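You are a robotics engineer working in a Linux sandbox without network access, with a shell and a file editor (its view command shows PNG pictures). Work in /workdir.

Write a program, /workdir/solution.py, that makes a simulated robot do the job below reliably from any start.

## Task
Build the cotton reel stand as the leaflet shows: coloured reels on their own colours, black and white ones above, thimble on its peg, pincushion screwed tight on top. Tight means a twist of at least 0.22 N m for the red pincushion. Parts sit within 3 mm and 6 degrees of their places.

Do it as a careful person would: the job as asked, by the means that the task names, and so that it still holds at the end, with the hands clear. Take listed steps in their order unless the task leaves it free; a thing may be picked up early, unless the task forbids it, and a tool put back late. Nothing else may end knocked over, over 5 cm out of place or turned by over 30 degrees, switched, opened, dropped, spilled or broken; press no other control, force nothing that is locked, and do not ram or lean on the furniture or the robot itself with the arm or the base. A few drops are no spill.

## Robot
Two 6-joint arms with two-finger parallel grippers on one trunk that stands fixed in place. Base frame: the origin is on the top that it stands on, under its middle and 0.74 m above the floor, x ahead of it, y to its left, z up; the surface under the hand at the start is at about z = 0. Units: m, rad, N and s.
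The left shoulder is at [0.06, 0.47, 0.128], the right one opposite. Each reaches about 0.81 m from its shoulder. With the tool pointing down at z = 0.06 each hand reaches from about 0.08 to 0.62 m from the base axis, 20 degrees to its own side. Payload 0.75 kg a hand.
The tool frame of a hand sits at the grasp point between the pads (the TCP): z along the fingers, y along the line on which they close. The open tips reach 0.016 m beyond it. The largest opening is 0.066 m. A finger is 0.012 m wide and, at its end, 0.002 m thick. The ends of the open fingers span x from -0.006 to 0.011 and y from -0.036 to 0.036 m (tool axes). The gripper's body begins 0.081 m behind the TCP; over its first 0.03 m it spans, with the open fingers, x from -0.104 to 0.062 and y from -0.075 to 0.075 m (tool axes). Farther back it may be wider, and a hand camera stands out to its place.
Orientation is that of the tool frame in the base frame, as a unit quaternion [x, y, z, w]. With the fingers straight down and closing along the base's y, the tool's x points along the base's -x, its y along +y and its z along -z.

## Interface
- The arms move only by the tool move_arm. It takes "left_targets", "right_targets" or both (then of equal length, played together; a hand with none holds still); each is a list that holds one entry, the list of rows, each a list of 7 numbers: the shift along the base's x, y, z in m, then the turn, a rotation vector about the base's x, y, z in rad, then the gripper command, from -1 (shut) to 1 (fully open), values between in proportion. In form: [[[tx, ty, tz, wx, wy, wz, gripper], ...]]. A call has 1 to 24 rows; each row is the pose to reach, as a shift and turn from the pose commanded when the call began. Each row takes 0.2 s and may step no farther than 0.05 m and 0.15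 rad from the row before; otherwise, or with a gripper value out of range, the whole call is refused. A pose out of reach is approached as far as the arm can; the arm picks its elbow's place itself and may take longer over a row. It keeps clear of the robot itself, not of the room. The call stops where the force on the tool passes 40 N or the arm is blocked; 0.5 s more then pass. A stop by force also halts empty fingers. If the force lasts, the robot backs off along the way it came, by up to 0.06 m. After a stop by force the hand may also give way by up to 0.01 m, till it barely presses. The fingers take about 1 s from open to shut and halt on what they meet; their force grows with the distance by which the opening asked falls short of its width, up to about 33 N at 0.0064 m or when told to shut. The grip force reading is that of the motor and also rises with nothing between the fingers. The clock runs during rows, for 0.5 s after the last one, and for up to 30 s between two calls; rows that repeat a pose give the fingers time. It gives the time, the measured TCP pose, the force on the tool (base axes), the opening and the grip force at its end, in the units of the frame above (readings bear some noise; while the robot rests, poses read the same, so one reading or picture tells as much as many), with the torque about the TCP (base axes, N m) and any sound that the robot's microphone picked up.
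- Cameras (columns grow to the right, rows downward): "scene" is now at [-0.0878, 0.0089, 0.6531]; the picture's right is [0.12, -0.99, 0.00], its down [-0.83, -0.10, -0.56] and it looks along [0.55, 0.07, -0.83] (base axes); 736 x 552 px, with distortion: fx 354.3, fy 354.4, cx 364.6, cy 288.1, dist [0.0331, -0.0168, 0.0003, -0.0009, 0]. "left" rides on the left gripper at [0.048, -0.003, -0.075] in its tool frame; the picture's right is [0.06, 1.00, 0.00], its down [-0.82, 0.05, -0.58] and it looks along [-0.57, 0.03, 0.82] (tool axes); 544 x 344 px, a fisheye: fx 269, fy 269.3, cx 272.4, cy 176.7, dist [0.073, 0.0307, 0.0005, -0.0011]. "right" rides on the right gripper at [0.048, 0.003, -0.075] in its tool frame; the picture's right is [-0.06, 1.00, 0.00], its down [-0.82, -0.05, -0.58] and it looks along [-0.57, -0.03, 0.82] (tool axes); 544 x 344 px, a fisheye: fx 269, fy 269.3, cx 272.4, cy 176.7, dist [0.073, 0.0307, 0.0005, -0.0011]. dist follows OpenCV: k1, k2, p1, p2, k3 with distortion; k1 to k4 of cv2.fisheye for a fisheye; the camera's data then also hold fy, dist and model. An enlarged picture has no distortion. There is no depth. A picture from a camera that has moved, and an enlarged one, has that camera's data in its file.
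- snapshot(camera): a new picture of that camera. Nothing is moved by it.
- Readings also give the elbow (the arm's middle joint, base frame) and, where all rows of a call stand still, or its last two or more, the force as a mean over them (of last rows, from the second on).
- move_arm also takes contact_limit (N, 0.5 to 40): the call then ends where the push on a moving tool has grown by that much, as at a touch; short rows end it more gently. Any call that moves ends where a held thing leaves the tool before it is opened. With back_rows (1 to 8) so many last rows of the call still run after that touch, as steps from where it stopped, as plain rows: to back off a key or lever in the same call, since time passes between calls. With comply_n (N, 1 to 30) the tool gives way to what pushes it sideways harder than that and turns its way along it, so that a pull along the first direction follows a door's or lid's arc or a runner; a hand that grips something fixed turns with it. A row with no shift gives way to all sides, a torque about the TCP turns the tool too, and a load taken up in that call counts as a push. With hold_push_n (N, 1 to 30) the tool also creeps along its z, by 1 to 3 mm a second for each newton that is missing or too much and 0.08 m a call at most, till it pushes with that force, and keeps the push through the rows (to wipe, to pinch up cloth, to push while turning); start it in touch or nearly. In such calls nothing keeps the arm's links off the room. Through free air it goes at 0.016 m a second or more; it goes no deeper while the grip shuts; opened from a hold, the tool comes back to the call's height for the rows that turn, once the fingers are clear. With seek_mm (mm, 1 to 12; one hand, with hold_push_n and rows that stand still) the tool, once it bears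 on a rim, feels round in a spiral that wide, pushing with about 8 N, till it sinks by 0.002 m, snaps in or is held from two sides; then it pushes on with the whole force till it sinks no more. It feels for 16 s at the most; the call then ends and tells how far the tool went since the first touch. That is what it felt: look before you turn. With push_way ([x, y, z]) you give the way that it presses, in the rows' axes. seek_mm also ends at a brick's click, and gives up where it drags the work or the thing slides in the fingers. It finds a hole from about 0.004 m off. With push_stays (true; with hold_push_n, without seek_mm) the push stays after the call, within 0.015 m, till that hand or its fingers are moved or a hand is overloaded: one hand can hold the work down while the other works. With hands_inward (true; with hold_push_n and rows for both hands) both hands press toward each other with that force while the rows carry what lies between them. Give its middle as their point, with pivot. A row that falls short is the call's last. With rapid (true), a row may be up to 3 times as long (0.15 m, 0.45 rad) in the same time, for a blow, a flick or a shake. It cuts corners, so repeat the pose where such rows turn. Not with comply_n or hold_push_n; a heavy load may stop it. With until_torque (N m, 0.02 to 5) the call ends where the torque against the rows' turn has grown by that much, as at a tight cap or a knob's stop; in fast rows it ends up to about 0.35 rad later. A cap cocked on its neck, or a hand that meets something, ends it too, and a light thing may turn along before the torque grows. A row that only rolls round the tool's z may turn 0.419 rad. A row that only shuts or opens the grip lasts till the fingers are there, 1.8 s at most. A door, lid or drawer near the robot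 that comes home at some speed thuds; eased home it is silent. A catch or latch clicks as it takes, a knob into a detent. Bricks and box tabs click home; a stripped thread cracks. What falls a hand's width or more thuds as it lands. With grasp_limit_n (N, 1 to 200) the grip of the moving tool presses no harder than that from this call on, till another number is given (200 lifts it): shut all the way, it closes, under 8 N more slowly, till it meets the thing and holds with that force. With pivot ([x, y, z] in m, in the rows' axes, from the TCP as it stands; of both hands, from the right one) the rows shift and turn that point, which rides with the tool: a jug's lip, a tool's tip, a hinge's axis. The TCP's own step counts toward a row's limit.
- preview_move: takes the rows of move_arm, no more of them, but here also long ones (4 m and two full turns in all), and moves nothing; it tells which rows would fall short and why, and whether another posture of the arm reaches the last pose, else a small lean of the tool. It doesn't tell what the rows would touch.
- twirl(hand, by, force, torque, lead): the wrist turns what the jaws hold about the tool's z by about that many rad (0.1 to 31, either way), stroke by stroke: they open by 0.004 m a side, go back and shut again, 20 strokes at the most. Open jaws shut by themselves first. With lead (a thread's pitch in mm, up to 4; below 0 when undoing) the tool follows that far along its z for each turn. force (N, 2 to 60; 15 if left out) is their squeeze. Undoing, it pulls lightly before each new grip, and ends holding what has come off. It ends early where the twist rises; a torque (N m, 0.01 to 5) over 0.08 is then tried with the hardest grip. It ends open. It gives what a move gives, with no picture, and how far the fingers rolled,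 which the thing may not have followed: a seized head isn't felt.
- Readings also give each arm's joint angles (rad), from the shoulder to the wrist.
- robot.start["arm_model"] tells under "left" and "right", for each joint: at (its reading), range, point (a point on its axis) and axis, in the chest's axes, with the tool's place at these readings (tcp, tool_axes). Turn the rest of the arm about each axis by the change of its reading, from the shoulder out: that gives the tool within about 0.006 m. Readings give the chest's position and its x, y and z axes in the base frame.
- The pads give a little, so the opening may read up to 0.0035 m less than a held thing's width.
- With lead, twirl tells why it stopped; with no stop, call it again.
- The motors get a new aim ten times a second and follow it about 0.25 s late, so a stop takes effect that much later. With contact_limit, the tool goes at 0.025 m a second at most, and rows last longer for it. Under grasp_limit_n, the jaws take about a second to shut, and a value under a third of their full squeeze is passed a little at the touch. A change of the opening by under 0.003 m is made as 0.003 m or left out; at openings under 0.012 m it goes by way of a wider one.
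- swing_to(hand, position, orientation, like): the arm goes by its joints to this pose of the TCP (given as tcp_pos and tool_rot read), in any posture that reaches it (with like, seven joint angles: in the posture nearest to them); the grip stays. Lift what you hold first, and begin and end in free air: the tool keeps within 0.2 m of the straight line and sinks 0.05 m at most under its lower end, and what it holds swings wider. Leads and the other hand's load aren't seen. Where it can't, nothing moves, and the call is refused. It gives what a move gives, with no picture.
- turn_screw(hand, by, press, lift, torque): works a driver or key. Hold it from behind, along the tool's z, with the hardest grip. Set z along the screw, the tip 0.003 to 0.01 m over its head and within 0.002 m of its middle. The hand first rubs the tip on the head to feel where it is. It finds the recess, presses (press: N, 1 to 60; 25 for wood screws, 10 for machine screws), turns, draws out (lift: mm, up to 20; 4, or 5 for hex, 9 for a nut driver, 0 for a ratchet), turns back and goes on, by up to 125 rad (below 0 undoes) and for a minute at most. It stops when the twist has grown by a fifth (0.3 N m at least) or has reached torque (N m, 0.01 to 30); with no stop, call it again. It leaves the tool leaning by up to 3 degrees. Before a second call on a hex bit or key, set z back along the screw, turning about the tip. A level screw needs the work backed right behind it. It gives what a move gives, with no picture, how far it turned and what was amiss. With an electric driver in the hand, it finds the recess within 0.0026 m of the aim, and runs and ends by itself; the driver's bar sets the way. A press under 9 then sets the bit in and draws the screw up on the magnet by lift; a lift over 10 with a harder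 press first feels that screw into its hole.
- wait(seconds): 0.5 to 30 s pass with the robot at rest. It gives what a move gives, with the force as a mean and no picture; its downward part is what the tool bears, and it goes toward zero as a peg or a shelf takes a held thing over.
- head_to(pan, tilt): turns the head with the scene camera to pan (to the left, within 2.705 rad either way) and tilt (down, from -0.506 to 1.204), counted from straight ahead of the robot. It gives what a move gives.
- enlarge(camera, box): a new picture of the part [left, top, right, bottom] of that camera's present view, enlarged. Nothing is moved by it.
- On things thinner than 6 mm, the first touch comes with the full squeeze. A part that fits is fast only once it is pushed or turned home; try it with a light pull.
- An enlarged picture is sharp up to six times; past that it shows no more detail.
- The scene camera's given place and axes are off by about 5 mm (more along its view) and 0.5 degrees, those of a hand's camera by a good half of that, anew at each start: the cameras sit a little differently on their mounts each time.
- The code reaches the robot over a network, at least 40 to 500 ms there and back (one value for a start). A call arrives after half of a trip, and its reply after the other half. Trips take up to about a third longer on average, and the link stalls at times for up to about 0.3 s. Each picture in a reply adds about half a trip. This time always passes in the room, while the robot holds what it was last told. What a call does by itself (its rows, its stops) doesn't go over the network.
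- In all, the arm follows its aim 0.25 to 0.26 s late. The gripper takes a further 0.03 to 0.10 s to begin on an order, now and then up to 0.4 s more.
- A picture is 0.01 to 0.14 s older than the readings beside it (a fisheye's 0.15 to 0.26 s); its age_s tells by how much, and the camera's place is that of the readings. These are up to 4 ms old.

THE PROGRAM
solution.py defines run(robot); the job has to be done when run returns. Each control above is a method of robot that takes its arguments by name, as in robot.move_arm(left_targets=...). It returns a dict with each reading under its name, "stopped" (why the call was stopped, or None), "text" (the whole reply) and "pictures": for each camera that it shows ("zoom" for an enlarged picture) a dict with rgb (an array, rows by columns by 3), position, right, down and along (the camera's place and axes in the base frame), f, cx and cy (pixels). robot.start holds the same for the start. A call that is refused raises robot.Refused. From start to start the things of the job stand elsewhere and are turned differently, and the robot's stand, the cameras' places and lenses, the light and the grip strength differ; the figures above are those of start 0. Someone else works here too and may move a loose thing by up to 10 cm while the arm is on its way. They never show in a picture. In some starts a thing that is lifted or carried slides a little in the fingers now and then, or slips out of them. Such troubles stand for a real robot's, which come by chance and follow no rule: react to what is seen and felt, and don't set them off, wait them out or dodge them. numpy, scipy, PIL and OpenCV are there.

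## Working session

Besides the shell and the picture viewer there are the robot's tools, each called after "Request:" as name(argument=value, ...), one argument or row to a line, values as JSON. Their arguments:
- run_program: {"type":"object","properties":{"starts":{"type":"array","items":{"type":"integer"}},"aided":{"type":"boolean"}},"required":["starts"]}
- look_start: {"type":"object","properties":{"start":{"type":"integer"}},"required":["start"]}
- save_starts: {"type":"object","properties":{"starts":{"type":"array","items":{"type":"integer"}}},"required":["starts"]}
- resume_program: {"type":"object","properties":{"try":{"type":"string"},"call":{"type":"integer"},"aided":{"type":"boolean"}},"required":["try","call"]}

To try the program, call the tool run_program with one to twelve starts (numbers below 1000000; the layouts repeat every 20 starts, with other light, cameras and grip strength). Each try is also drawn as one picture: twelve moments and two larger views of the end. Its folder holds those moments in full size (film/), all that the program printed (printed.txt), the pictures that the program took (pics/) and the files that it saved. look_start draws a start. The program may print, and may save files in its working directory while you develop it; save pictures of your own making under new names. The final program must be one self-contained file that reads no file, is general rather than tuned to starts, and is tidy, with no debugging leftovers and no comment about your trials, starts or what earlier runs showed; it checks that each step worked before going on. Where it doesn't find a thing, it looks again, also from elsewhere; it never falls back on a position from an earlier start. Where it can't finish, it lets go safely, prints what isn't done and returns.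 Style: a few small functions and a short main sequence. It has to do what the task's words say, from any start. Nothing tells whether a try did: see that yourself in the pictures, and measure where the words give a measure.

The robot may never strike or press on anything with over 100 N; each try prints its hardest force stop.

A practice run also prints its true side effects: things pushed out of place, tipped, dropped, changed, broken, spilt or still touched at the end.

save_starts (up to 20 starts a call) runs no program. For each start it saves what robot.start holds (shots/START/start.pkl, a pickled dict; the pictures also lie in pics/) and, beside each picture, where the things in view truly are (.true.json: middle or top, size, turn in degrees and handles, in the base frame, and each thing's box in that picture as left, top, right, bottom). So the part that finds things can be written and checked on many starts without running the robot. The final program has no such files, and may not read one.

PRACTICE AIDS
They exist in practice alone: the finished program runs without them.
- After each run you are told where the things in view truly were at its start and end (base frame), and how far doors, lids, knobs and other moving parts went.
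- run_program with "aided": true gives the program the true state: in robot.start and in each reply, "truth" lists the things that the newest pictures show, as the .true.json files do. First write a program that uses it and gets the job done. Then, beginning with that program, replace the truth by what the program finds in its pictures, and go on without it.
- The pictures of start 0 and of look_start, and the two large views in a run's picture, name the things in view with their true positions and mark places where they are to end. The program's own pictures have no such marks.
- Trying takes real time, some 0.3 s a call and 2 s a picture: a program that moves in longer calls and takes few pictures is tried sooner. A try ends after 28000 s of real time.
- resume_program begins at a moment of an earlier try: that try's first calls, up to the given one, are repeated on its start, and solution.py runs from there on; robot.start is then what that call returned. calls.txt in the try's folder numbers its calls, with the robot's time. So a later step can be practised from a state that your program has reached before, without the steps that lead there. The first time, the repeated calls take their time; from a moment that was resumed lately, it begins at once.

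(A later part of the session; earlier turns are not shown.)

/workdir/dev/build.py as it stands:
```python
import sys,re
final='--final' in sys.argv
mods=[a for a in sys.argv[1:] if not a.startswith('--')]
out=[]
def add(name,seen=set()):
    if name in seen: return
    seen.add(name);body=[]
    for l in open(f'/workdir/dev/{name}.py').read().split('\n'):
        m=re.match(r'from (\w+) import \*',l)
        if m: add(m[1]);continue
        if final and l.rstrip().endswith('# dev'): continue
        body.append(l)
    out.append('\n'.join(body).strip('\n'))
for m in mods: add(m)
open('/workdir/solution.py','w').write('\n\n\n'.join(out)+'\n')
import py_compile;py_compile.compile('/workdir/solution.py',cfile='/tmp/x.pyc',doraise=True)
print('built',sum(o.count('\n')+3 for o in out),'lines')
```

```bash
cd /workdir && cut -c1-160 runs/029_start12/log.txt | head -70
```

```text
   2   pin False [-0.5  3.7 -9.2  1.   0.8  0. ]
  17 survey foot [0.59, 0.59] [-0.1  0.2 -0.  -0.   0.   0.1]
  19   on seat? 0.08 2.25
  26 found pin(FALLEN 38) 0.30 red 0.68 ora 0.56 tie 0.51 sho 0.59 bla 0.65 whi 0.55 bla 0.60 whi 0.54 was 0.58 pin 0.51
  26 survey 11 missing [] k001
  26 == step 7 call 16
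  26 pick pink reel left 44
  38 sight pink reel left 0.39 [ 3.  -1.7 -1.8 -0.  -0.  -0.3] k002
  52   at [ 0.4 -0.1  1.9 -0.1  0.1  2. ] width 29.30 21.60
  71  watch 0.54 [-1.4  2.  -0.   0.   0.  -0.3] k003
  76   load 0.18 0.34 [ 3.4 -1.6  4.8  0.4 13.2 -0.6] w 29.30 k004
  76 TROUBLE Trouble('the pink reel is held askew') call 30
  76 == step 107 call 30
  98 survey foot [0.6, 0.6] [ 0.1  0.  -0.   0.   0.  -0. ]
 101 found red 0.68 ora 0.56 tie 0.51 sho 0.58 bla 0.65 whi 0.56 bla 0.60 whi 0.54 was 0.57 pin 0.50
 101 survey 10 missing [] k005
 111    miss [-1.3  0.9 -9.9  1.1  0.3 -0.1]
 113    miss [-1.6 -2.   8.4 -0.9 -0.1  0. ]
 117   load 0.27 0.35 [-1.1  0.1 -0.6  0.2  0.1 -0.2] w 29.30 k006
 122   over [-0.3  0.6  2.5  0.4  0.1  0.2]
 124   put down [ 0.1  1.3 -4.   0.3  0.  -0. ]
 126    miss [ 0.1  1.7 -8.6  0.7  0.4 -0. ]
 127   check 0.32 [-2.4  4.  -0.5  0.  -0.   1.6] open 56.00 k007
 127 == step 7 call 55
 127 pick pink reel right 44
 131   pin False [-1.3 -0.  -0.2  0.3  0.3  0.2]
 134    miss [ -7.5  -6.  -14.7  -2.5  -0.3   0.6]
 135 sight pink reel right 0.49 [ 6.1  1.1 -0.3 -0.   0.  -0.3] k008
 142    miss [ 5.1  4.   8.3  0.2 -0.6 -1.4]
 157   at [-2.3  0.2 16.8  0.7  3.7 -0.2] width 25.10 19.00
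 160    miss [-16.5   3.5  -9.6  -0.6   2.    2.8]
 167  watch 0.69 [-1.  -0.2  0.   0.  -0.  -0.7] k009
 171   load 0.51 0.59 [ 2.   0.3  3.   0.1 -1.3 -0. ] w 24.00 
 171   stand 0.55 [ 0.3 -1.  -0.1  0.1  0.   0.7] k010
 175 STOP 74 move_arm stopped in row 2 (right hand): the held thing left the tool; the commanded pose is now the measured one
 175 TROUBLE Trouble('the right arm was stopped: stopped in row 2 (right hand): the held thing left the tool; the commanded pose is now the measured one') call 
 175 == step 207 call 74
 177   pin False [ -1.4  -3.6 -14.1  -1.5   0.7  -0.4]
 188 survey foot [0.61, 0.6] [ 0.9  0.2 -0.   0.   0.   0.7]
 191   on seat? 0.02 1.27
 199 found pin(FALLEN 16) 0.40 red 0.68 ora 0.56 tie 0.51 sho 0.58 bla 0.65 whi 0.55 bla 0.60 whi 0.55 was 0.57 pin 0.45
 199 survey 11 missing [] k011
 199 == step 7 call 90
 199 pick pink reel left 44
 206 sight pink reel left 0.48 [ 1.3 -2.6 -0.4  0.  -0.  -0.3] k012
 210   at [-0.4 -0.1 -0.4 -0.1  0.  -0.2] width 30.60 22.10
 223  watch 0.54 [-0. -0. -0.  0.  0.  0.] k013
 228   load 0.57 0.65 [ 0.4  0.3  2.2 -0.1 -0.7  0.1] w 30.60 
 228   stand 0.60 [ 0.7 -0.4 -0.1 -0.   0.1 -0.2] k014
 235   over [ 0.2  0.2  2.4 -0.1  0.3  0.3]
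 238   down [ 0.7 -0.9  1.8 -0.4 -0.3 -0.2] [ 1.3 -3.2  2.5]
 243   down [ 0.8 -1.6  2.3 -0.7 -0.  -0.3] [ 1.1 -1.5  2.5]
 247   load 0.55 0.63 [-1.6  0.2 -0.2 -0.  -2.4  0. ] w 30.60 
 247   seat [ 1.7 -2.1  2.6 -2.4 -1.8 -0.2]
 256   check 0.58 [ 1.4 -1.9 -1.  -0.1 -0.1 -0. ] open 56.00 k015
 256 True
 256 == step 8 call 114
 257 pick red reel right 20
 263 sight red reel right 0.68 [-0.   1.4 -1.7  0.1 -0.  -0. ] k016
 267   at [-0.1  3.   0.2  0.3 -0.1  0. ] width 29.50 22.50
 274  watch 0.55 [ 0.3 -0.  -0.   0.   0.  -0. ] k017
 275   load 0.72 0.72 [-0.2  0.3 -0.8 -0.3  0.   0.1] w 29.50 
 276   stand 0.59 [-0.4  0.1  0.  -0.1  0.1  0. ] k018
 281   over [ 0.1 -0.1  3.3  0.1  0.2 -0.1]
 284   down [ 0.6  0.4  1.   0.3 -0.3  0.2] [1.6 2.1 2.2]
 290   down [ 1.1  0.9  1.5  0.5 -0.6 -0.1] [1.8 2.5 3.5]
 292   load 0.80 0.80 [-0.7  0.2  0.6 -0.2 -3.2  0.1] w 29.30 
 292   seat [ 1.4  1.7  0.2  3.3 -2.  -0.1]
 296   check 0.75 [ 1.3  2.  -2.1  0.1 -0.1  0. ] open 56.00 k019
 296 True
```

```bash
cd /workdir && python3 dev/build.py job && wc -l solution.py dev/*.py | tail -25
```

```text
built 1706 lines
   102 dev/kin.py
    12 dev/mk_layouts.py
    21 dev/mk_layouts2.py
    74 dev/mock.py
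    14 dev/mont.py
    12 dev/moves.py
   188 dev/parts.py
   129 dev/plan.py
    12 dev/plot.py
     7 dev/st.py
    12 dev/stats.py
   167 dev/survey.py
    23 dev/t_col.py
    26 dev/t_find.py
    21 dev/t_load.py
    18 dev/t_spots.py
    20 dev/t_sur.py
   281 dev/vis.py
    17 dev/x_collect.py
    44 dev/x_prev.py
     7 dev/x_res.py
    46 dev/x_screw.py
    21 dev/x_servo.py
    27 dev/x_stroke.py
  4214 total
```

```bash
cd /workdir && cat dev/build.py && sed -n 1,330p dev/job.py
```

```text
import sys,re
final='--final' in sys.argv
mods=[a for a in sys.argv[1:] if not a.startswith('--')]
out=[]
def add(name,seen=set()):
    if name in seen: return
    seen.add(name);body=[]
    for l in open(f'/workdir/dev/{name}.py').read().split('\n'):
        m=re.match(r'from (\w+) import \*',l)
        if m: add(m[1]);continue
        if final and l.rstrip().endswith('# dev'): continue
        body.append(l)
    out.append('\n'.join(body).strip('\n'))
for m in mods: add(m)
open('/workdir/solution.py','w').write('\n\n\n'.join(out)+'\n')
import py_compile;py_compile.compile('/workdir/solution.py',cfile='/tmp/x.pyc',doraise=True)
print('built',sum(o.count('\n')+3 for o in out),'lines')
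from cell import *


# ---------------------------------------------------------------- handling the parts

SQUEEZE = 25
PITCHES = [20, 10, 0, 28, 36, 44, 50, -15, -36, -44, 70, 90, -90, 135, -135]


def sight(cell, arm, thing, reach):
    """Find a thing again with the hand's camera."""
    view, before = arm.look(), thing.pose
    spin = 0.05 if thing.kind.square else 1e-4 if before[2, 2] > 0.9 else 0.15
    lift = 0.001 if before[2, 3] < 0.02 else 0.002
    thing.pose, score, _ = locate(view, thing.kind, before, [0.005, 0.005, lift, 0.005, 0.005, spin], reach, cell.things(thing))
    log('sight', thing.kind.name, arm.hand, score, mm(gap(thing.pose, before)), keep('sight ' + thing.kind.name, view, [(thing.kind, thing.pose, cell.things(thing))])) # dev
    if score < 0.22:
        raise Trouble(f'the {thing.kind.name} is not where it was')


def close_on(arm, thing, goal, squeeze=SQUEEZE):
    """Bring the open fingers exactly to their goal and shut them. Gives the thing's pose in the tool frame."""
    kind = thing.kind
    arm.line(goal)
    arm.settle(goal, kind.pad, 0.0015)
    arm.grip(0, grasp_limit_n=squeeze)
    log('  at', mm(gap(arm.tool(), goal)), 'width', arm.width * 1e3, arm.reply[arm.hand + '_finger_force']) # dev
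    if abs(arm.width + 0.002 - kind.width) > 0.005:
        raise Trouble(f'the {kind.name} was not gripped')
    held = inverse(arm.tool()) @ thing.pose
    return pose([0, -apply(held, UP * kind.grip)[1], 0]) @ held


def pick(cell, arm, thing, pitch):
    """Take a part from the table."""
    kind, held = thing.kind, holding(thing.kind, np.radians(pitch))
    log('pick', kind.name, arm.hand, pitch) # dev
    thing.pose = best_turn(arm, kind, thing.pose, held, cell.posts())[1]
    arm.opening = min(kind.width + ROOM_TO_GRIP, WIDEST)
    cell.travel(arm, backed_off(thing.pose @ inverse(held)))
    cell.vain.append(thing.middle())
    sight(cell, arm, thing, 0.012)
    goal = thing.pose @ inverse(held)
    for distance in (0.02, 0.006):
        arm.line(backed_off(goal, distance))
    arm.load = Thing(kind, close_on(arm, thing, goal))
    cell.vain.pop()
    cell.loose.remove(thing)
    arm.line(backed_off(goal))


def between_fingers(kind, T):
    """Whether a part's axis, at this pose in the tool frame, passes between the pads."""
    x, _, z = apply(T, np.outer(np.linspace(0, kind.height, 15), UP)).T
    return np.any((abs(x - 0.004) < 0.01) & (z < 0.016))


def find_slid(view, load, blockers):
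    """The best fit of a held part, wherever it may have slid and tipped between the fingers."""
    weight, pad = np.diag(1 / np.square([0.004, 0.001, 0.004, 0.03, 0.12, 0.03])), load.kind.pad
    fits = [(pose(pad + [x, 0, z], [0, tip, 0]) @ pose(-pad) @ load.pose, 0, None) for tip in np.radians(range(-72, 73, 12))
            for x in np.arange(-0.016, 0.017, 0.004) for z in np.arange(-0.016, 0.025, 0.004)]
    for count, spreads in ((None, (5,)), (60, (5, 4, 3)), (10, (4, 3, 2.5, 2, 1.5, 1.5, 1.5))):
        fits = [refine(view, load.kind, T, T, weight, blockers, spreads) for T, _, _ in fits[:count]]
        fits = sorted((fit for fit in fits if between_fingers(load.kind, fit[0])), key=lambda fit: -fit[1])
    return fits[:1]


def check_load(cell, arm, view):
    """See how the part sits in the fingers. Says whether it was made out, and whether it has slid or tipped by much."""
    load, eye, back = arm.load, view.eye, inverse(arm.tool())
    view.eye, blockers = back @ eye, [Thing(base.kind, back @ base.pose) for base in cell.bases.values()]
    T, score, _ = locate(view, load.kind, load.pose, [0.0015, 0.001, 0.0015, 0.02, 0.03, 0.02], 0.003, blockers)
    firm = score # dev
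    if score < 0.58:
        T, score, _ = max([(T, score + 0.08, None), *find_slid(view, load, blockers)], key=lambda fit: fit[1])
    view.eye, change = eye, gap(T, load.pose)
    log('  load', firm, score, mm(change), 'w', arm.width * 1e3, keep('load ' + load.kind.name, view, [(load.kind, arm.tool() @ T, list(cell.bases.values()))]) if firm < 0.45 else '') # dev
    if score < 0.3:
        return False, False
    load.pose = T
    return True, np.linalg.norm(change[:3]) > 0.005 or np.linalg.norm(change[3:]) > 0.09


def aim_at(cell, arm, step, view, watched):
    """The step's seat as it lies from the hand, found in the same picture as the held part."""
    base = cell.bases[step.base]
    blockers = [Thing(arm.load.kind, arm.held()), *cell.things(base)]
    spread = [0.001, 0.001, 0.0007, 0.003, 0.003, 0.035 if step.base is TIER else 0.01]
    T, score, _ = locate(view, base.kind, base.pose, spread, 0.002, blockers)
    log('  stand', score, mm(gap(T @ step.seat, cell.seat(step))), keep('put ' + step.kind.name, view, [(step.kind, blockers[0].pose, []), (base.kind, T, blockers)])) # dev
    if score < 0.3 and not watched:
        raise Trouble('the stand is not where it was')
    return flat(T @ step.seat) if score > 0.25 else cell.seat(step)


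def height_over(arm, place):
    return arm.held()[2, 3] - place[2, 3]


def line_up(arm, place, height):
    """Bring the held part's underside to just above this height over the place."""
    goal = place @ inverse(arm.load.pose)
    for more in (0.009, 0.004):
        arm.line(raised(goal, height + more))
    arm.settle(raised(goal, height), arm.load.pose[:3, 3], 0.0007)
    log('  over', mm(gap(arm.held(), raised(place, height)))) # dev


def slide_down(cell, arm, place, rise):
    """Lower the held part along its peg, stage by stage. Says whether it got to its seat."""
    goal = place @ inverse(arm.load.pose)
    for height in np.linspace(rise, -0.001, int(rise / 0.024) + 2)[1:]:
        arm.line(raised(goal, height), 0.005, free=False)
        log('  down', mm(gap(arm.held(), raised(place, height))), np.array(arm.reply[arm.hand + '_force'])) # dev
        if height_over(arm, place) > height + 0.01:
            return False
    if height_over(arm, place) > 0.0015:
        arm.line(raised(goal, -0.003 - height_over(arm, place)), 0.005, free=False)
    check_load(cell, arm, arm.look())
    log('  seat', mm(gap(arm.held(), place))) # dev
    return height_over(arm, place) < min(0.004, rise / 2) and np.linalg.norm(gap(arm.held(), place)[:2]) < 0.007


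def put_on(cell, arm, step):
    """Bring the held part over its peg and lower it onto its seat."""
    for attempt in range(8):
        place = best_turn(arm, step.kind, cell.seat(step), arm.load.pose, cell.posts(), step.hover)[1]
        if place is None:
            raise Trouble(f'the {step.kind.name} is held askew')
        turn = inverse(cell.seat(step)) @ place
        cell.travel(arm, raised(place @ inverse(arm.load.pose), step.hover))
        watched, view = cell.watch_stand(arm), arm.look()
        seen, slid = check_load(cell, arm, view)
        if attempt and not seen:
            break
        if slid:
            continue
        place = aim_at(cell, arm, step, view, watched) @ turn
        feel = pose(turned(UP * 2.4 * attempt)[0] * 0.0012 * (attempt > 2))
        line_up(arm, feel @ place, step.rise)
        if slide_down(cell, arm, feel @ place, step.rise):
            return place
        arm.line(raised(arm.tool(), step.hover - height_over(arm, place)), 0.01, free=False)
    raise Trouble(f'the {step.kind.name} does not go on')


def let_go(cell, arm, kind, place):
    """Open the fingers as far as there is room and lift them off the part. Gives the pose in which it stays."""
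    openings = [min(kind.width + more, WIDEST) for more in (0.024, 0.018, 0.013, ROOM_TO_LET_GO)]
    arm.load = None
    arm.grip(next((w for w in openings if clearance(arm.body(arm.joints, hand_spheres(w)), cell.posts()) > 0.003), openings[-1]))
    arm.line(raised(arm.tool(), 0.033), 0.01)
    view = arm.look()
    spread = [0.003, 0.003, 0.0015, 0.01, 0.01, 0.05 if kind.square or place[2, 2] < 0.9 else 1e-3]
    T, score, _ = locate(view, kind, place, spread, 0.005, cell.things())
    log('  check', score, mm(gap(T, place)), 'open', arm.opening * 1e3, keep('check ' + kind.name, view, [(kind, T, cell.things())])) # dev
    if score < 0.2:
        raise Trouble(f'the {kind.name} did not stay')
    return T


def put_down(cell, arm, rests):
    """Put the held part on the table, in the first of these poses that the hand can bring it to."""
    kind = arm.load.kind
    for _ in range(3):
        places = (best_turn(arm, kind, rest, arm.load.pose, cell.posts(), 0.05)[1] for rest in rests)
        place = next((place for place in places if place is not None), None)
        if place is None:
            raise Trouble(f'there is no room to put the {kind.name} down')
        cell.travel(arm, raised(place @ inverse(arm.load.pose), 0.035))
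        if not check_load(cell, arm, arm.look())[1]:
            break
    line_up(arm, place, 0.002)
    arm.line(raised(place @ inverse(arm.load.pose), -0.002), 0.005, free=False)
    log('  put down', mm(gap(arm.held(), place))) # dev
    cell.loose.append(Thing(kind, nudged(place, gap(let_go(cell, arm, kind, place), place) * [1, 1, 0, 0, 0, 1])))
    cell.withdraw(arm)


def next_move(cell, step):
    """The part to take next, its grip, and where to put it down if it can't go straight to its seat."""
    kind = step.kind
    pitches = PITCHES[:6]
    takings = {thing: grips(cell.arms, kind, thing.pose, cell.posts(), PITCHES) for thing in cell.loose if thing.kind is kind}
    ways = {grip: (merit, None) for grip, merit in grips(cell.arms, kind, cell.seat(step), cell.posts(), pitches, step.hover).items()}
    stops = None
    for _ in range(4):
        moves = [(merits[grip] + ways[grip][0], thing, grip) for thing, merits in takings.items() for grip in merits if grip in ways]
        if moves:
            _, thing, grip = max(moves, key=lambda move: move[0])
            return thing, grip, ways[grip][1]
        stops = stops or [(rest, grips(cell.arms, kind, rest, cell.posts(), PITCHES)) for rest in cell.free_rests(kind)]
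        further = [(merits[grip] + merits[onward] + ways[onward][0], grip, rest) for rest, merits in stops
                   for onward in merits if onward in ways for grip in merits]
        ways = {grip: (merit, rest) for merit, grip, rest in sorted(further, key=lambda way: way[0])} | ways
    raise Trouble(f'the {kind.name} cannot be brought to its place')


def fetch(cell, step):
    """Get the step's part into a hand that can put it on, by way of free spots if need be."""
    for _ in range(6):
        thing, (arm, pitch), rest = next_move(cell, step)
        pick(cell, arm, thing, pitch)
        if rest is None:
            return arm
        put_down(cell, arm, [rest])
    raise Trouble(f'the {step.kind.name} does not get into the right hand')


# ---------------------------------------------------------------- screwing the pincushion down

STROKE_STEP, TIGHT = 0.11, 0.38


def screwed(T, axis, angle):
    """Pose T turned clockwise about the upright line through a point."""
    return pose(axis, -UP * angle) @ pose(-axis) @ T


def turning_room(cell, arm, T, sense):
    """How far the hand can turn about the rod from pose T; sense 1 is clockwise."""
    spheres, posts, angle = hand_spheres(WIDEST), cell.posts(cell.bases.get(CUSHION)), 0
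    while angle < 2.5:
        q = arm.posture(screwed(raised(T, 0.005), cell.stand.pose[:3, 3], sense * (angle + 1.5 * STROKE_STEP)))
        if not arm.allows(q) or clearance(arm.body(q, spheres), posts) < 0.005:
            break
        angle += STROKE_STEP
    return angle


def circle(arm, T, axis, first, last, **options):
    """Take the hand round an upright axis, between two angles from pose T. Says whether it got there."""
    angles = np.linspace(first, last, int(abs(last - first) / STROKE_STEP) + 2)[1:]
    return arm.follow([arm.joints_for(screwed(T, axis, angle)) for angle in angles], **options)


def stroke(arm, held, angle):
    """Turn the gripped pincushion, bearing down a little. Says whether it ran freely."""
    start = arm.tool() @ held # dev
    done = circle(arm, raised(arm.tool(), -0.001), (arm.tool() @ held)[:3, 3], 0, angle, free=False, until_torque=0.12)
    log('  stroke', angle, done, mm(gap(arm.tool() @ held, start)), 'twist', arm.twist(), 'F', np.array(arm.reply[arm.hand + '_force']), 'w', arm.width * 1e3) # dev
    return done


def tighten(arm, held, room):
    """Creep on till the wrist bears the full twist. Says whether it came to that."""
    start = arm.tool()
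    for angle in np.arange(0.04, min(room, 0.9), 0.035):
        arm.follow([arm.joints_for(screwed(start, (start @ held)[:3, 3], angle))], free=False)
        log('  creep', angle, arm.twist(), mm(gap(arm.tool(), start)), 'w', arm.width * 1e3) # dev
        if arm.twist() > TIGHT and arm.send([arm.aim]) and arm.twist() > TIGHT - 0.04:
            arm.follow([arm.joints], free=False)
            return True
    return False


def go_back(arm, place, held, angle):
    """Open the fingers and take them round the pincushion, to this angle from their middle pose."""
    middle = raised(place @ inverse(held), 0.002)
    arm.grip(WIDEST)
    circle(arm, middle, place[:3, 3], -gap(arm.tool(), middle)[5], angle)


def best_stroke(cell):
    """The arm, grip and middle pose for long strokes with an upright hand, and how far they reach either way."""
    strokes, cushion = [], cell.bases[CUSHION]
    for arm in cell.arms:
        for pitch in np.radians([0, 5, 10, 15, 20, 25, 32]):
            held = holding(CUSHION, pitch)
            place = best_turn(arm, CUSHION, cushion.pose, held, cell.posts(cushion), 0.035)[1]
            if place is not None:
                back, on = (turning_room(cell, arm, place @ inverse(held), sense) for sense in (-1, 1))
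                strokes.append((min(back + on, 3) - 3 * pitch, arm, held, place, back, on))
    if not strokes:
        raise Trouble('no hand can turn the pincushion')
    return max(strokes, key=lambda option: option[0])[1:]


def screw_down(cell):
    """Turn the pincushion stroke by stroke till it sits on the washer and is tight."""
    save_state(cell, 19) # dev
    cushion, snug = cell.bases[CUSHION], False
    arm, held, cushion.pose, back, on = best_stroke(cell)
    log('screw', arm.hand, np.degrees(np.arccos(-held[2, 2])), back, on) # dev
    arm.opening = WIDEST
    cell.travel(arm, raised(cushion.pose @ inverse(held), 0.035))
    sight(cell, arm, cushion, 0.012)
    arm.line(raised(cushion.pose @ inverse(held), 0.002))
    go_back(arm, cushion.pose, held, -back)
    for _ in range(int(45 / (back + on + 0.1)) + 6):
        sight(cell, arm, cushion, 0.006)
        cushion.pose = flat(cushion.pose)
        log('  height', cushion.pose[2, 3] * 1e3) # dev
        snug = snug and cushion.pose[2, 3] < WASHER_TOP + 0.0015
        start = screwed(cushion.pose @ inverse(held), cushion.pose[:3, 3], -back)
        gripped = close_on(arm, cushion, start, 200 if snug else SQUEEZE)
        tight = snug and tighten(arm, gripped, back + on)
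        snug = not snug and not stroke(arm, gripped, back + on)
        go_back(arm, cushion.pose, held, 0 if tight else -back)
        if tight:
            arm.line(raised(arm.tool(), 0.033), 0.01)
            return
    raise Trouble('the pincushion does not get tight')


# ---------------------------------------------------------------- the job

def fit_part(cell, step):
    """Put a step's part on its seat and see that it stays there."""
    if step not in cell.steps:
        return
    save_state(cell, len(STEPS) - len(cell.steps)) # dev
    if not any(thing.kind is step.kind for thing in cell.loose):
        cell.search(step.kind)
    for thing in cell.loose:
        if thing.kind is step.kind and np.linalg.norm(gap(thing.pose, cell.seat(step))[:3]) < 0.006:
            log('it is on its seat already') # dev
            cell.loose.remove(thing)
            return cell.add(step)
    arm = fetch(cell, step)
    place = put_on(cell, arm, step)
    if step.kind is CUSHION:
        save_state(cell, 18) # dev
        held, arm.load = arm.load.pose, None
        stroke(arm, held, turning_room(cell, arm, arm.tool(), 1))
        go_back(arm, place, held, 0)
    T = let_go(cell, arm, step.kind, place)
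    if np.linalg.norm(T[:3, 3] - place[:3, 3]) > 0.006:
        raise Trouble(f'the {step.kind.name} is off its seat')
```

```bash
cd /workdir && sed -n 330,460p dev/job.py && cat dev/cell.py
```

```text
        raise Trouble(f'the {step.kind.name} is off its seat')
    cell.add(step)
    cell.withdraw(arm)


def start_afresh(cell):
    """Empty the hands and look where everything is."""
    for arm in cell.arms:
        if arm.parked and not arm.load:
            continue
        arm.send([arm.aim])
        if arm.load and arm.width < arm.load.kind.width - 0.008:
            arm.load = None
        if not arm.load and arm.opening == 0:
            arm.grip(arm.width + ROOM_TO_GRIP)
        cell.withdraw(arm)
    cell.survey()
    for arm in cell.arms:
        if arm.load:
            put_down(cell, arm, cell.free_rests(arm.load.kind))


def persist(cell, action, *arguments):
    """Do something, starting afresh whenever it goes wrong. Says whether it got done."""
    for attempt in range(8):
        try:
            if attempt:
                start_afresh(cell)
            action(cell, *arguments)
            return True
        except (Trouble, ValueError, cell.robot.Refused) as trouble:
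            print(f'Setback: {trouble}.')
            log('TROUBLE', repr(trouble), 'call', cell.robot.n) # dev
            if not isinstance(trouble, Trouble): import traceback; log(traceback.format_exc()) # dev
            save_state(cell, 100 * (attempt + 1) + len(STEPS) - len(cell.steps)) # dev
    return False


def run(robot):
    robot = Counted(robot) # dev
    cell = Cell(robot)
    done = (persist(cell, Cell.survey)
            and all(persist(cell, Cell.calibrate, arm) for arm in cell.arms)
            and all(persist(cell, fit_part, step) for step in STEPS)
            and persist(cell, screw_down))
    if not persist(cell, start_afresh):
        print('The hands may not be clear.')
    if done:
        print('The stand is built and the pincushion is tight.')
    else:
        print('Not done:', ', '.join([step.kind.name for step in cell.steps] + ['tightening the pincushion']))
from plan import *


# ---------------------------------------------------------------- what is known of the table

ROBOT_POSTS = np.array([[-0.02, 0, 0.045, 0.7], [0, 0, 0.06, 0.05]])


class Cell:
    """The robot and the things before it: the stand as far as it is built, the loose parts and the rest."""

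    def __init__(self, robot):
        self.robot, self.arms = robot, [Arm(robot, hand) for hand in ('left', 'right')]
        self.bases, self.loose, self.others, self.steps, self.vain = {}, [], [], list(STEPS), []
        self.stand, self.scene, self.scene_error, self.first_tones = None, None, np.eye(4), None

    def things(self, without=None):
        return [thing for thing in [*self.bases.values(), *self.loose, *self.others] if thing is not without]

    def posts(self, without=None):
        bases = [[*arm.chain.shoulder[:2], r, top] for arm in self.arms for r, top in ((0.115, 0.02), (0.07, 0.17))]
        return np.vstack([ROBOT_POSTS, bases, *[thing.posts() for thing in self.things(without)]])

    def seat(self, step):
        return self.bases[step.base].pose @ step.seat

    def add(self, step):
        """Take note of a part that has been put on. The tier and the pincushion can still move, so they are kept apart."""
        self.steps.remove(step)
        if step.kind in (TIER, CUSHION):
            self.bases[step.kind] = Thing(copy.deepcopy(step.kind), self.seat(step))
        else:
            self.bases[step.base].kind.include(step.kind, step.seat, with_edges=step.base is FOOT)

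    def move_stand(self, T):
        shift = flat(T, 0) @ inverse(self.stand.pose)
        for base in self.bases.values():
            base.pose = shift @ base.pose

    def withdraw(self, arm):
        """Rise straight up till the hand and what it holds are clear of the things round them."""
        start, spheres, posts, height = arm.tool(), spheres_of(arm), self.posts(), 0
        while clearance(arm.body(arm.posture(raised(start, height)), spheres), posts) < 0.012:
            if height > 0.2 or not arm.allows(arm.posture(raised(start, height + 0.01))):
                break
            height += 0.01
        if height:
            arm.line(raised(start, height + 0.004), 0.012, free=arm.load is None)

    def travel(self, arm, T, margin=0.02):
        """Bring a hand to a pose, after parking the other one."""
        for other in self.arms:
            if other is not arm and not other.parked:
                self.park(other)
        arm.parked = False
        way = route(arm, arm.joints_for(T), self.posts(), margin)
        for leg in legs(arm, way) if arm.load else [way]:
            arm.follow(leg, pace=0.6 if arm.load else 1)

    def park(self, arm):
        goal = arm.joints_for(pointing([0.3, arm.chain.shoulder[1], 0.28], 0, 0.25))
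        arm.follow(route(arm, goal, self.posts()) if self.stand else [lifted(arm, arm.joints, 0.26, 0.57), goal])
        arm.parked = True

    def overview(self):
        for arm in self.arms:
            if not arm.parked:
                self.park(arm)
        size = self.scene.size
        view = Overview([self.enlarge(np.array([left, top]) * size, 0.283 * size)
                         for top in np.linspace(0.235, 0.706, 3) for left in np.linspace(0, 0.717, 4)])
        view.eye = self.scene_error @ view.read
        return view

    def enlarge(self, corner, size):
        box = np.round(np.r_[corner, np.add(corner, size)]).astype(int)
        return View(self.robot.enlarge(camera='scene', box=box.tolist())['pictures']['zoom'])

    def find_stand(self):
        """Turn the head till the foot shows. As it is known to stand flat, it also calibrates the scene camera."""
        for pan, tilt in ((0, 1.0), (0, 0.85), (0.35, 1.0), (-0.35, 1.0)):
            self.robot.head_to(pan=pan, tilt=tilt)
            self.scene = View(self.robot.snapshot(camera='scene')['pictures']['scene'])
            view = self.overview()
            T, score, _ = find_foot(view, FOOT)
            if score > 0.4:
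                self.stand = self.bases[FOOT] = Thing(copy.deepcopy(FOOT), flat(T, 0))
                self.scene_error, self.first_tones = self.stand.pose @ inverse(T), view.tones.astype(np.float16)
                self.first_data = view.data # dev
                return
        raise Trouble('the foot was not found')

    def survey(self):
        """Find the stand, the leaflet and the loose parts anew."""
        if not self.stand:
            self.find_stand()
        view, above = self.overview(), [base for base in self.bases.values() if base is not self.stand]
        guesses = self.stand.pose, flat(find_foot(view, self.stand.kind)[0], 0)
        fits = [locate(view, self.stand.kind, T, [0.01, 0.01, 1e-4, 1e-4, 1e-4, 0.1], 0.02, above) for T in guesses]
        T, score, _ = max(fits, key=lambda fit: fit[1])
        log('survey foot', [round(float(f[1]), 2) for f in fits], mm(gap(T, self.stand.pose))) # dev
        if score < 0.25:
            raise Trouble('the stand was not found')
        self.move_stand(T)
        hidden = [thing for thing in self.loose if any(base.hides(thing.middle()[None], view) for base in self.bases.values())]
        self.loose, self.others = [], find_leaflet(view) or self.others
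        self.loose = [thing for score, thing in self.spot(view, self.missing(), self.first_tones) if score > 0.27]
        for thing in hidden:
            if thing.kind in self.missing() and not self.failures(thing):
                self.loose.append(thing)
        log('survey', len(self.loose), 'missing', [k.name for k in self.missing()], keep('map', view, [(t.kind, t.pose, []) for t in self.things()])) # dev

    def missing(self):
        """The kinds of the parts that are still needed, but neither known to lie about nor in a hand."""
        kinds = [step.kind for step in self.steps]
        for thing in self.loose + [arm.load for arm in self.arms if arm.load]:
            kinds.remove(thing.kind)
        return kinds

    def failures(self, thing):
        """How often a hand has gone for a part there in vain."""
        return sum(np.linalg.norm(thing.middle() - point) < 0.02 for point in self.vain)

    def spot(self, view, kinds, *before):
        """Scores and things for the kinds that show in a view from above."""
        seats = [Thing(step.kind, self.seat(step)) for step in self.steps[:1] if step.kind in kinds]
        return [(score - 0.1 * self.failures(thing), thing) for score, thing in find_parts(view, kinds, self.things(), seats, before)]

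    def search(self, kind):
        """Look for a missing part again, with the head's camera and then with those of the hands from round the stand."""
        finds = self.spot(self.overview(), [kind], self.first_tones)
        for pitch, yaw, arm in itertools.product((0, 0.4), (1, -1, 0), self.arms):
            T = self.viewpoint(arm, yaw, pitch, 0.04, 0.29)
            if T is not None and all(score < 0.45 for score, _ in finds):
                self.travel(arm, T, margin=0.03)
                view = Overview([arm.look()])
                finds += self.spot(view, [kind])
                log(' search', arm.hand, yaw, pitch, [round(float(s), 2) for s, _ in finds], keep('search', view, [(kind, t.pose, []) for _, t in finds])) # dev
        if not finds:
            raise Trouble(f'no {kind.name} was found')
        self.loose.append(max(finds, key=lambda find: find[0])[1])

    def watch_stand(self, arm):
        """Follow small moves of the stand with the scene camera. Says whether the arm left enough of it in view."""
        size = self.scene.size / 4.5
        middle = self.scene.pixels(apply(self.stand.pose, [0, 0, 0.04]))
        view = self.enlarge(np.clip(middle - size / 2, 0, self.scene.size - size), size)
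        view.eye = self.scene_error @ view.read
        body = arm.body(arm.joints, spheres_of(arm))
        for part in (body[:-8], np.r_[body[5:6], body[-8:]]):
            corners = part[:, None, :3] + (part[:, None, 3:] + 0.002) * np.r_[np.eye(3), -np.eye(3)] * 1.2
            view.covers.append(cv2.convexHull(view.pixels(corners.reshape(-1, 3)).astype(np.float32))[:, 0])
        if len(visible_edges(view, self.stand.kind, self.stand.pose, self.things(self.stand))[0]) < 35:
            log(' watch blind') # dev
            return False
        spread = [0.005, 0.005, 1e-4, 1e-4, 1e-4, 0.05]
        T, score, _ = locate(view, self.stand.kind, self.stand.pose, spread, 0.012, self.things(self.stand))
        log(' watch', score, mm(gap(T, self.stand.pose)), keep('watch', view, [(self.stand.kind, T, self.things(self.stand))])) # dev
        if score < 0.25:
            raise Trouble('the stand is not where it was')
        self.move_stand(T)
        return True

    def calibrate(self, arm):
        """Look at the foot from several sides to learn where the hand and its camera truly are."""
        foot, calibration, good = self.stand.pose, arm.calibration, 0
        for yaw, pitch in np.radians([(0, 15), (55, 5), (35, 30), (0, 35), (-35, 30), (-55, 5), (0, 0), (0, 20)]):
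            T = self.viewpoint(arm, yaw, pitch, 0.05 if good < 2 else 0.025)
            if T is None:
                continue
            self.travel(arm, T, margin=0.04 if good < 2 else 0.02)
            view = arm.look()
            H = calibration.slopes(view, foot[:3, 3])
            spread = np.sqrt(np.diag(H @ calibration.cover @ H.T)) + 0.002
            T, score, information = locate(view, FOOT, foot, spread, min(2.5 * spread[:3].max(), 0.06), self.loose)
            log(' cal', arm.hand, score, mm(gap(T, foot)), keep('cal', view, [(FOOT, T, self.loose)])) # dev
            if score > 0.45:
                calibration.update(view, T, foot, information)
                good += 1
        log(' state', calibration.state * 1e3) # dev
        if good < 3:
            raise Trouble(f'the {arm.hand} hand does not see the foot')

    def viewpoint(self, arm, yaw, pitch, room, nearest=0.21):
        """The nearest safe pose from which the hand's camera sees the foot; yaw counts from the way that the arm points."""
        yaw += np.arctan2(*(self.stand.pose[:2, 3] - arm.chain.shoulder[:2])[::-1])
        ray = pointing([0, 0, 0], yaw, pitch + 0.38)[:3, 2]
        for distance in np.arange(nearest, 0.45, 0.015):
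            T = pointing(self.stand.pose[:3, 3] - distance * ray, yaw, pitch) @ pose([-0.048, 0, 0.075])
            q = arm.posture(T)
            if arm.allows(q) and clearance(arm.body(q, hand_spheres(WIDEST)), self.posts()) > room:
                return T

    def free_rests(self, kind, without=None):
        """Poses in which a part could rest on the table with room round it, those nearest to both arms first."""
        grid, posts, spots = np.mgrid[0.1:0.47:0.02, -0.34:0.35:0.02].reshape(2, -1).T, self.posts(without), []
        room = (np.linalg.norm(grid[:, None] - posts[:, :2], axis=2) - posts[:, 2]).min(axis=1) - max(kind.radius, kind.height / 2)
        reach = np.max([np.linalg.norm(grid - arm.chain.shoulder[:2], axis=1) for arm in self.arms], axis=0)
        for i in np.argsort(np.maximum(reach, 0.52) - 2 * np.minimum(room, 0.07)):
            if room[i] > 0.02 and len(spots) < 12 and all(np.linalg.norm(grid[i] - spot) > 0.05 for spot in spots):
                spots.append(grid[i])
        return [pose([*spot, 0], UP * yaw) @ rest for rest in kind.rests for spot in spots
                for yaw in np.radians(range(0, 360, 30) if rest[2, 2] < 0.9 else [0, 30, 60] if kind.square else [0])]
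```

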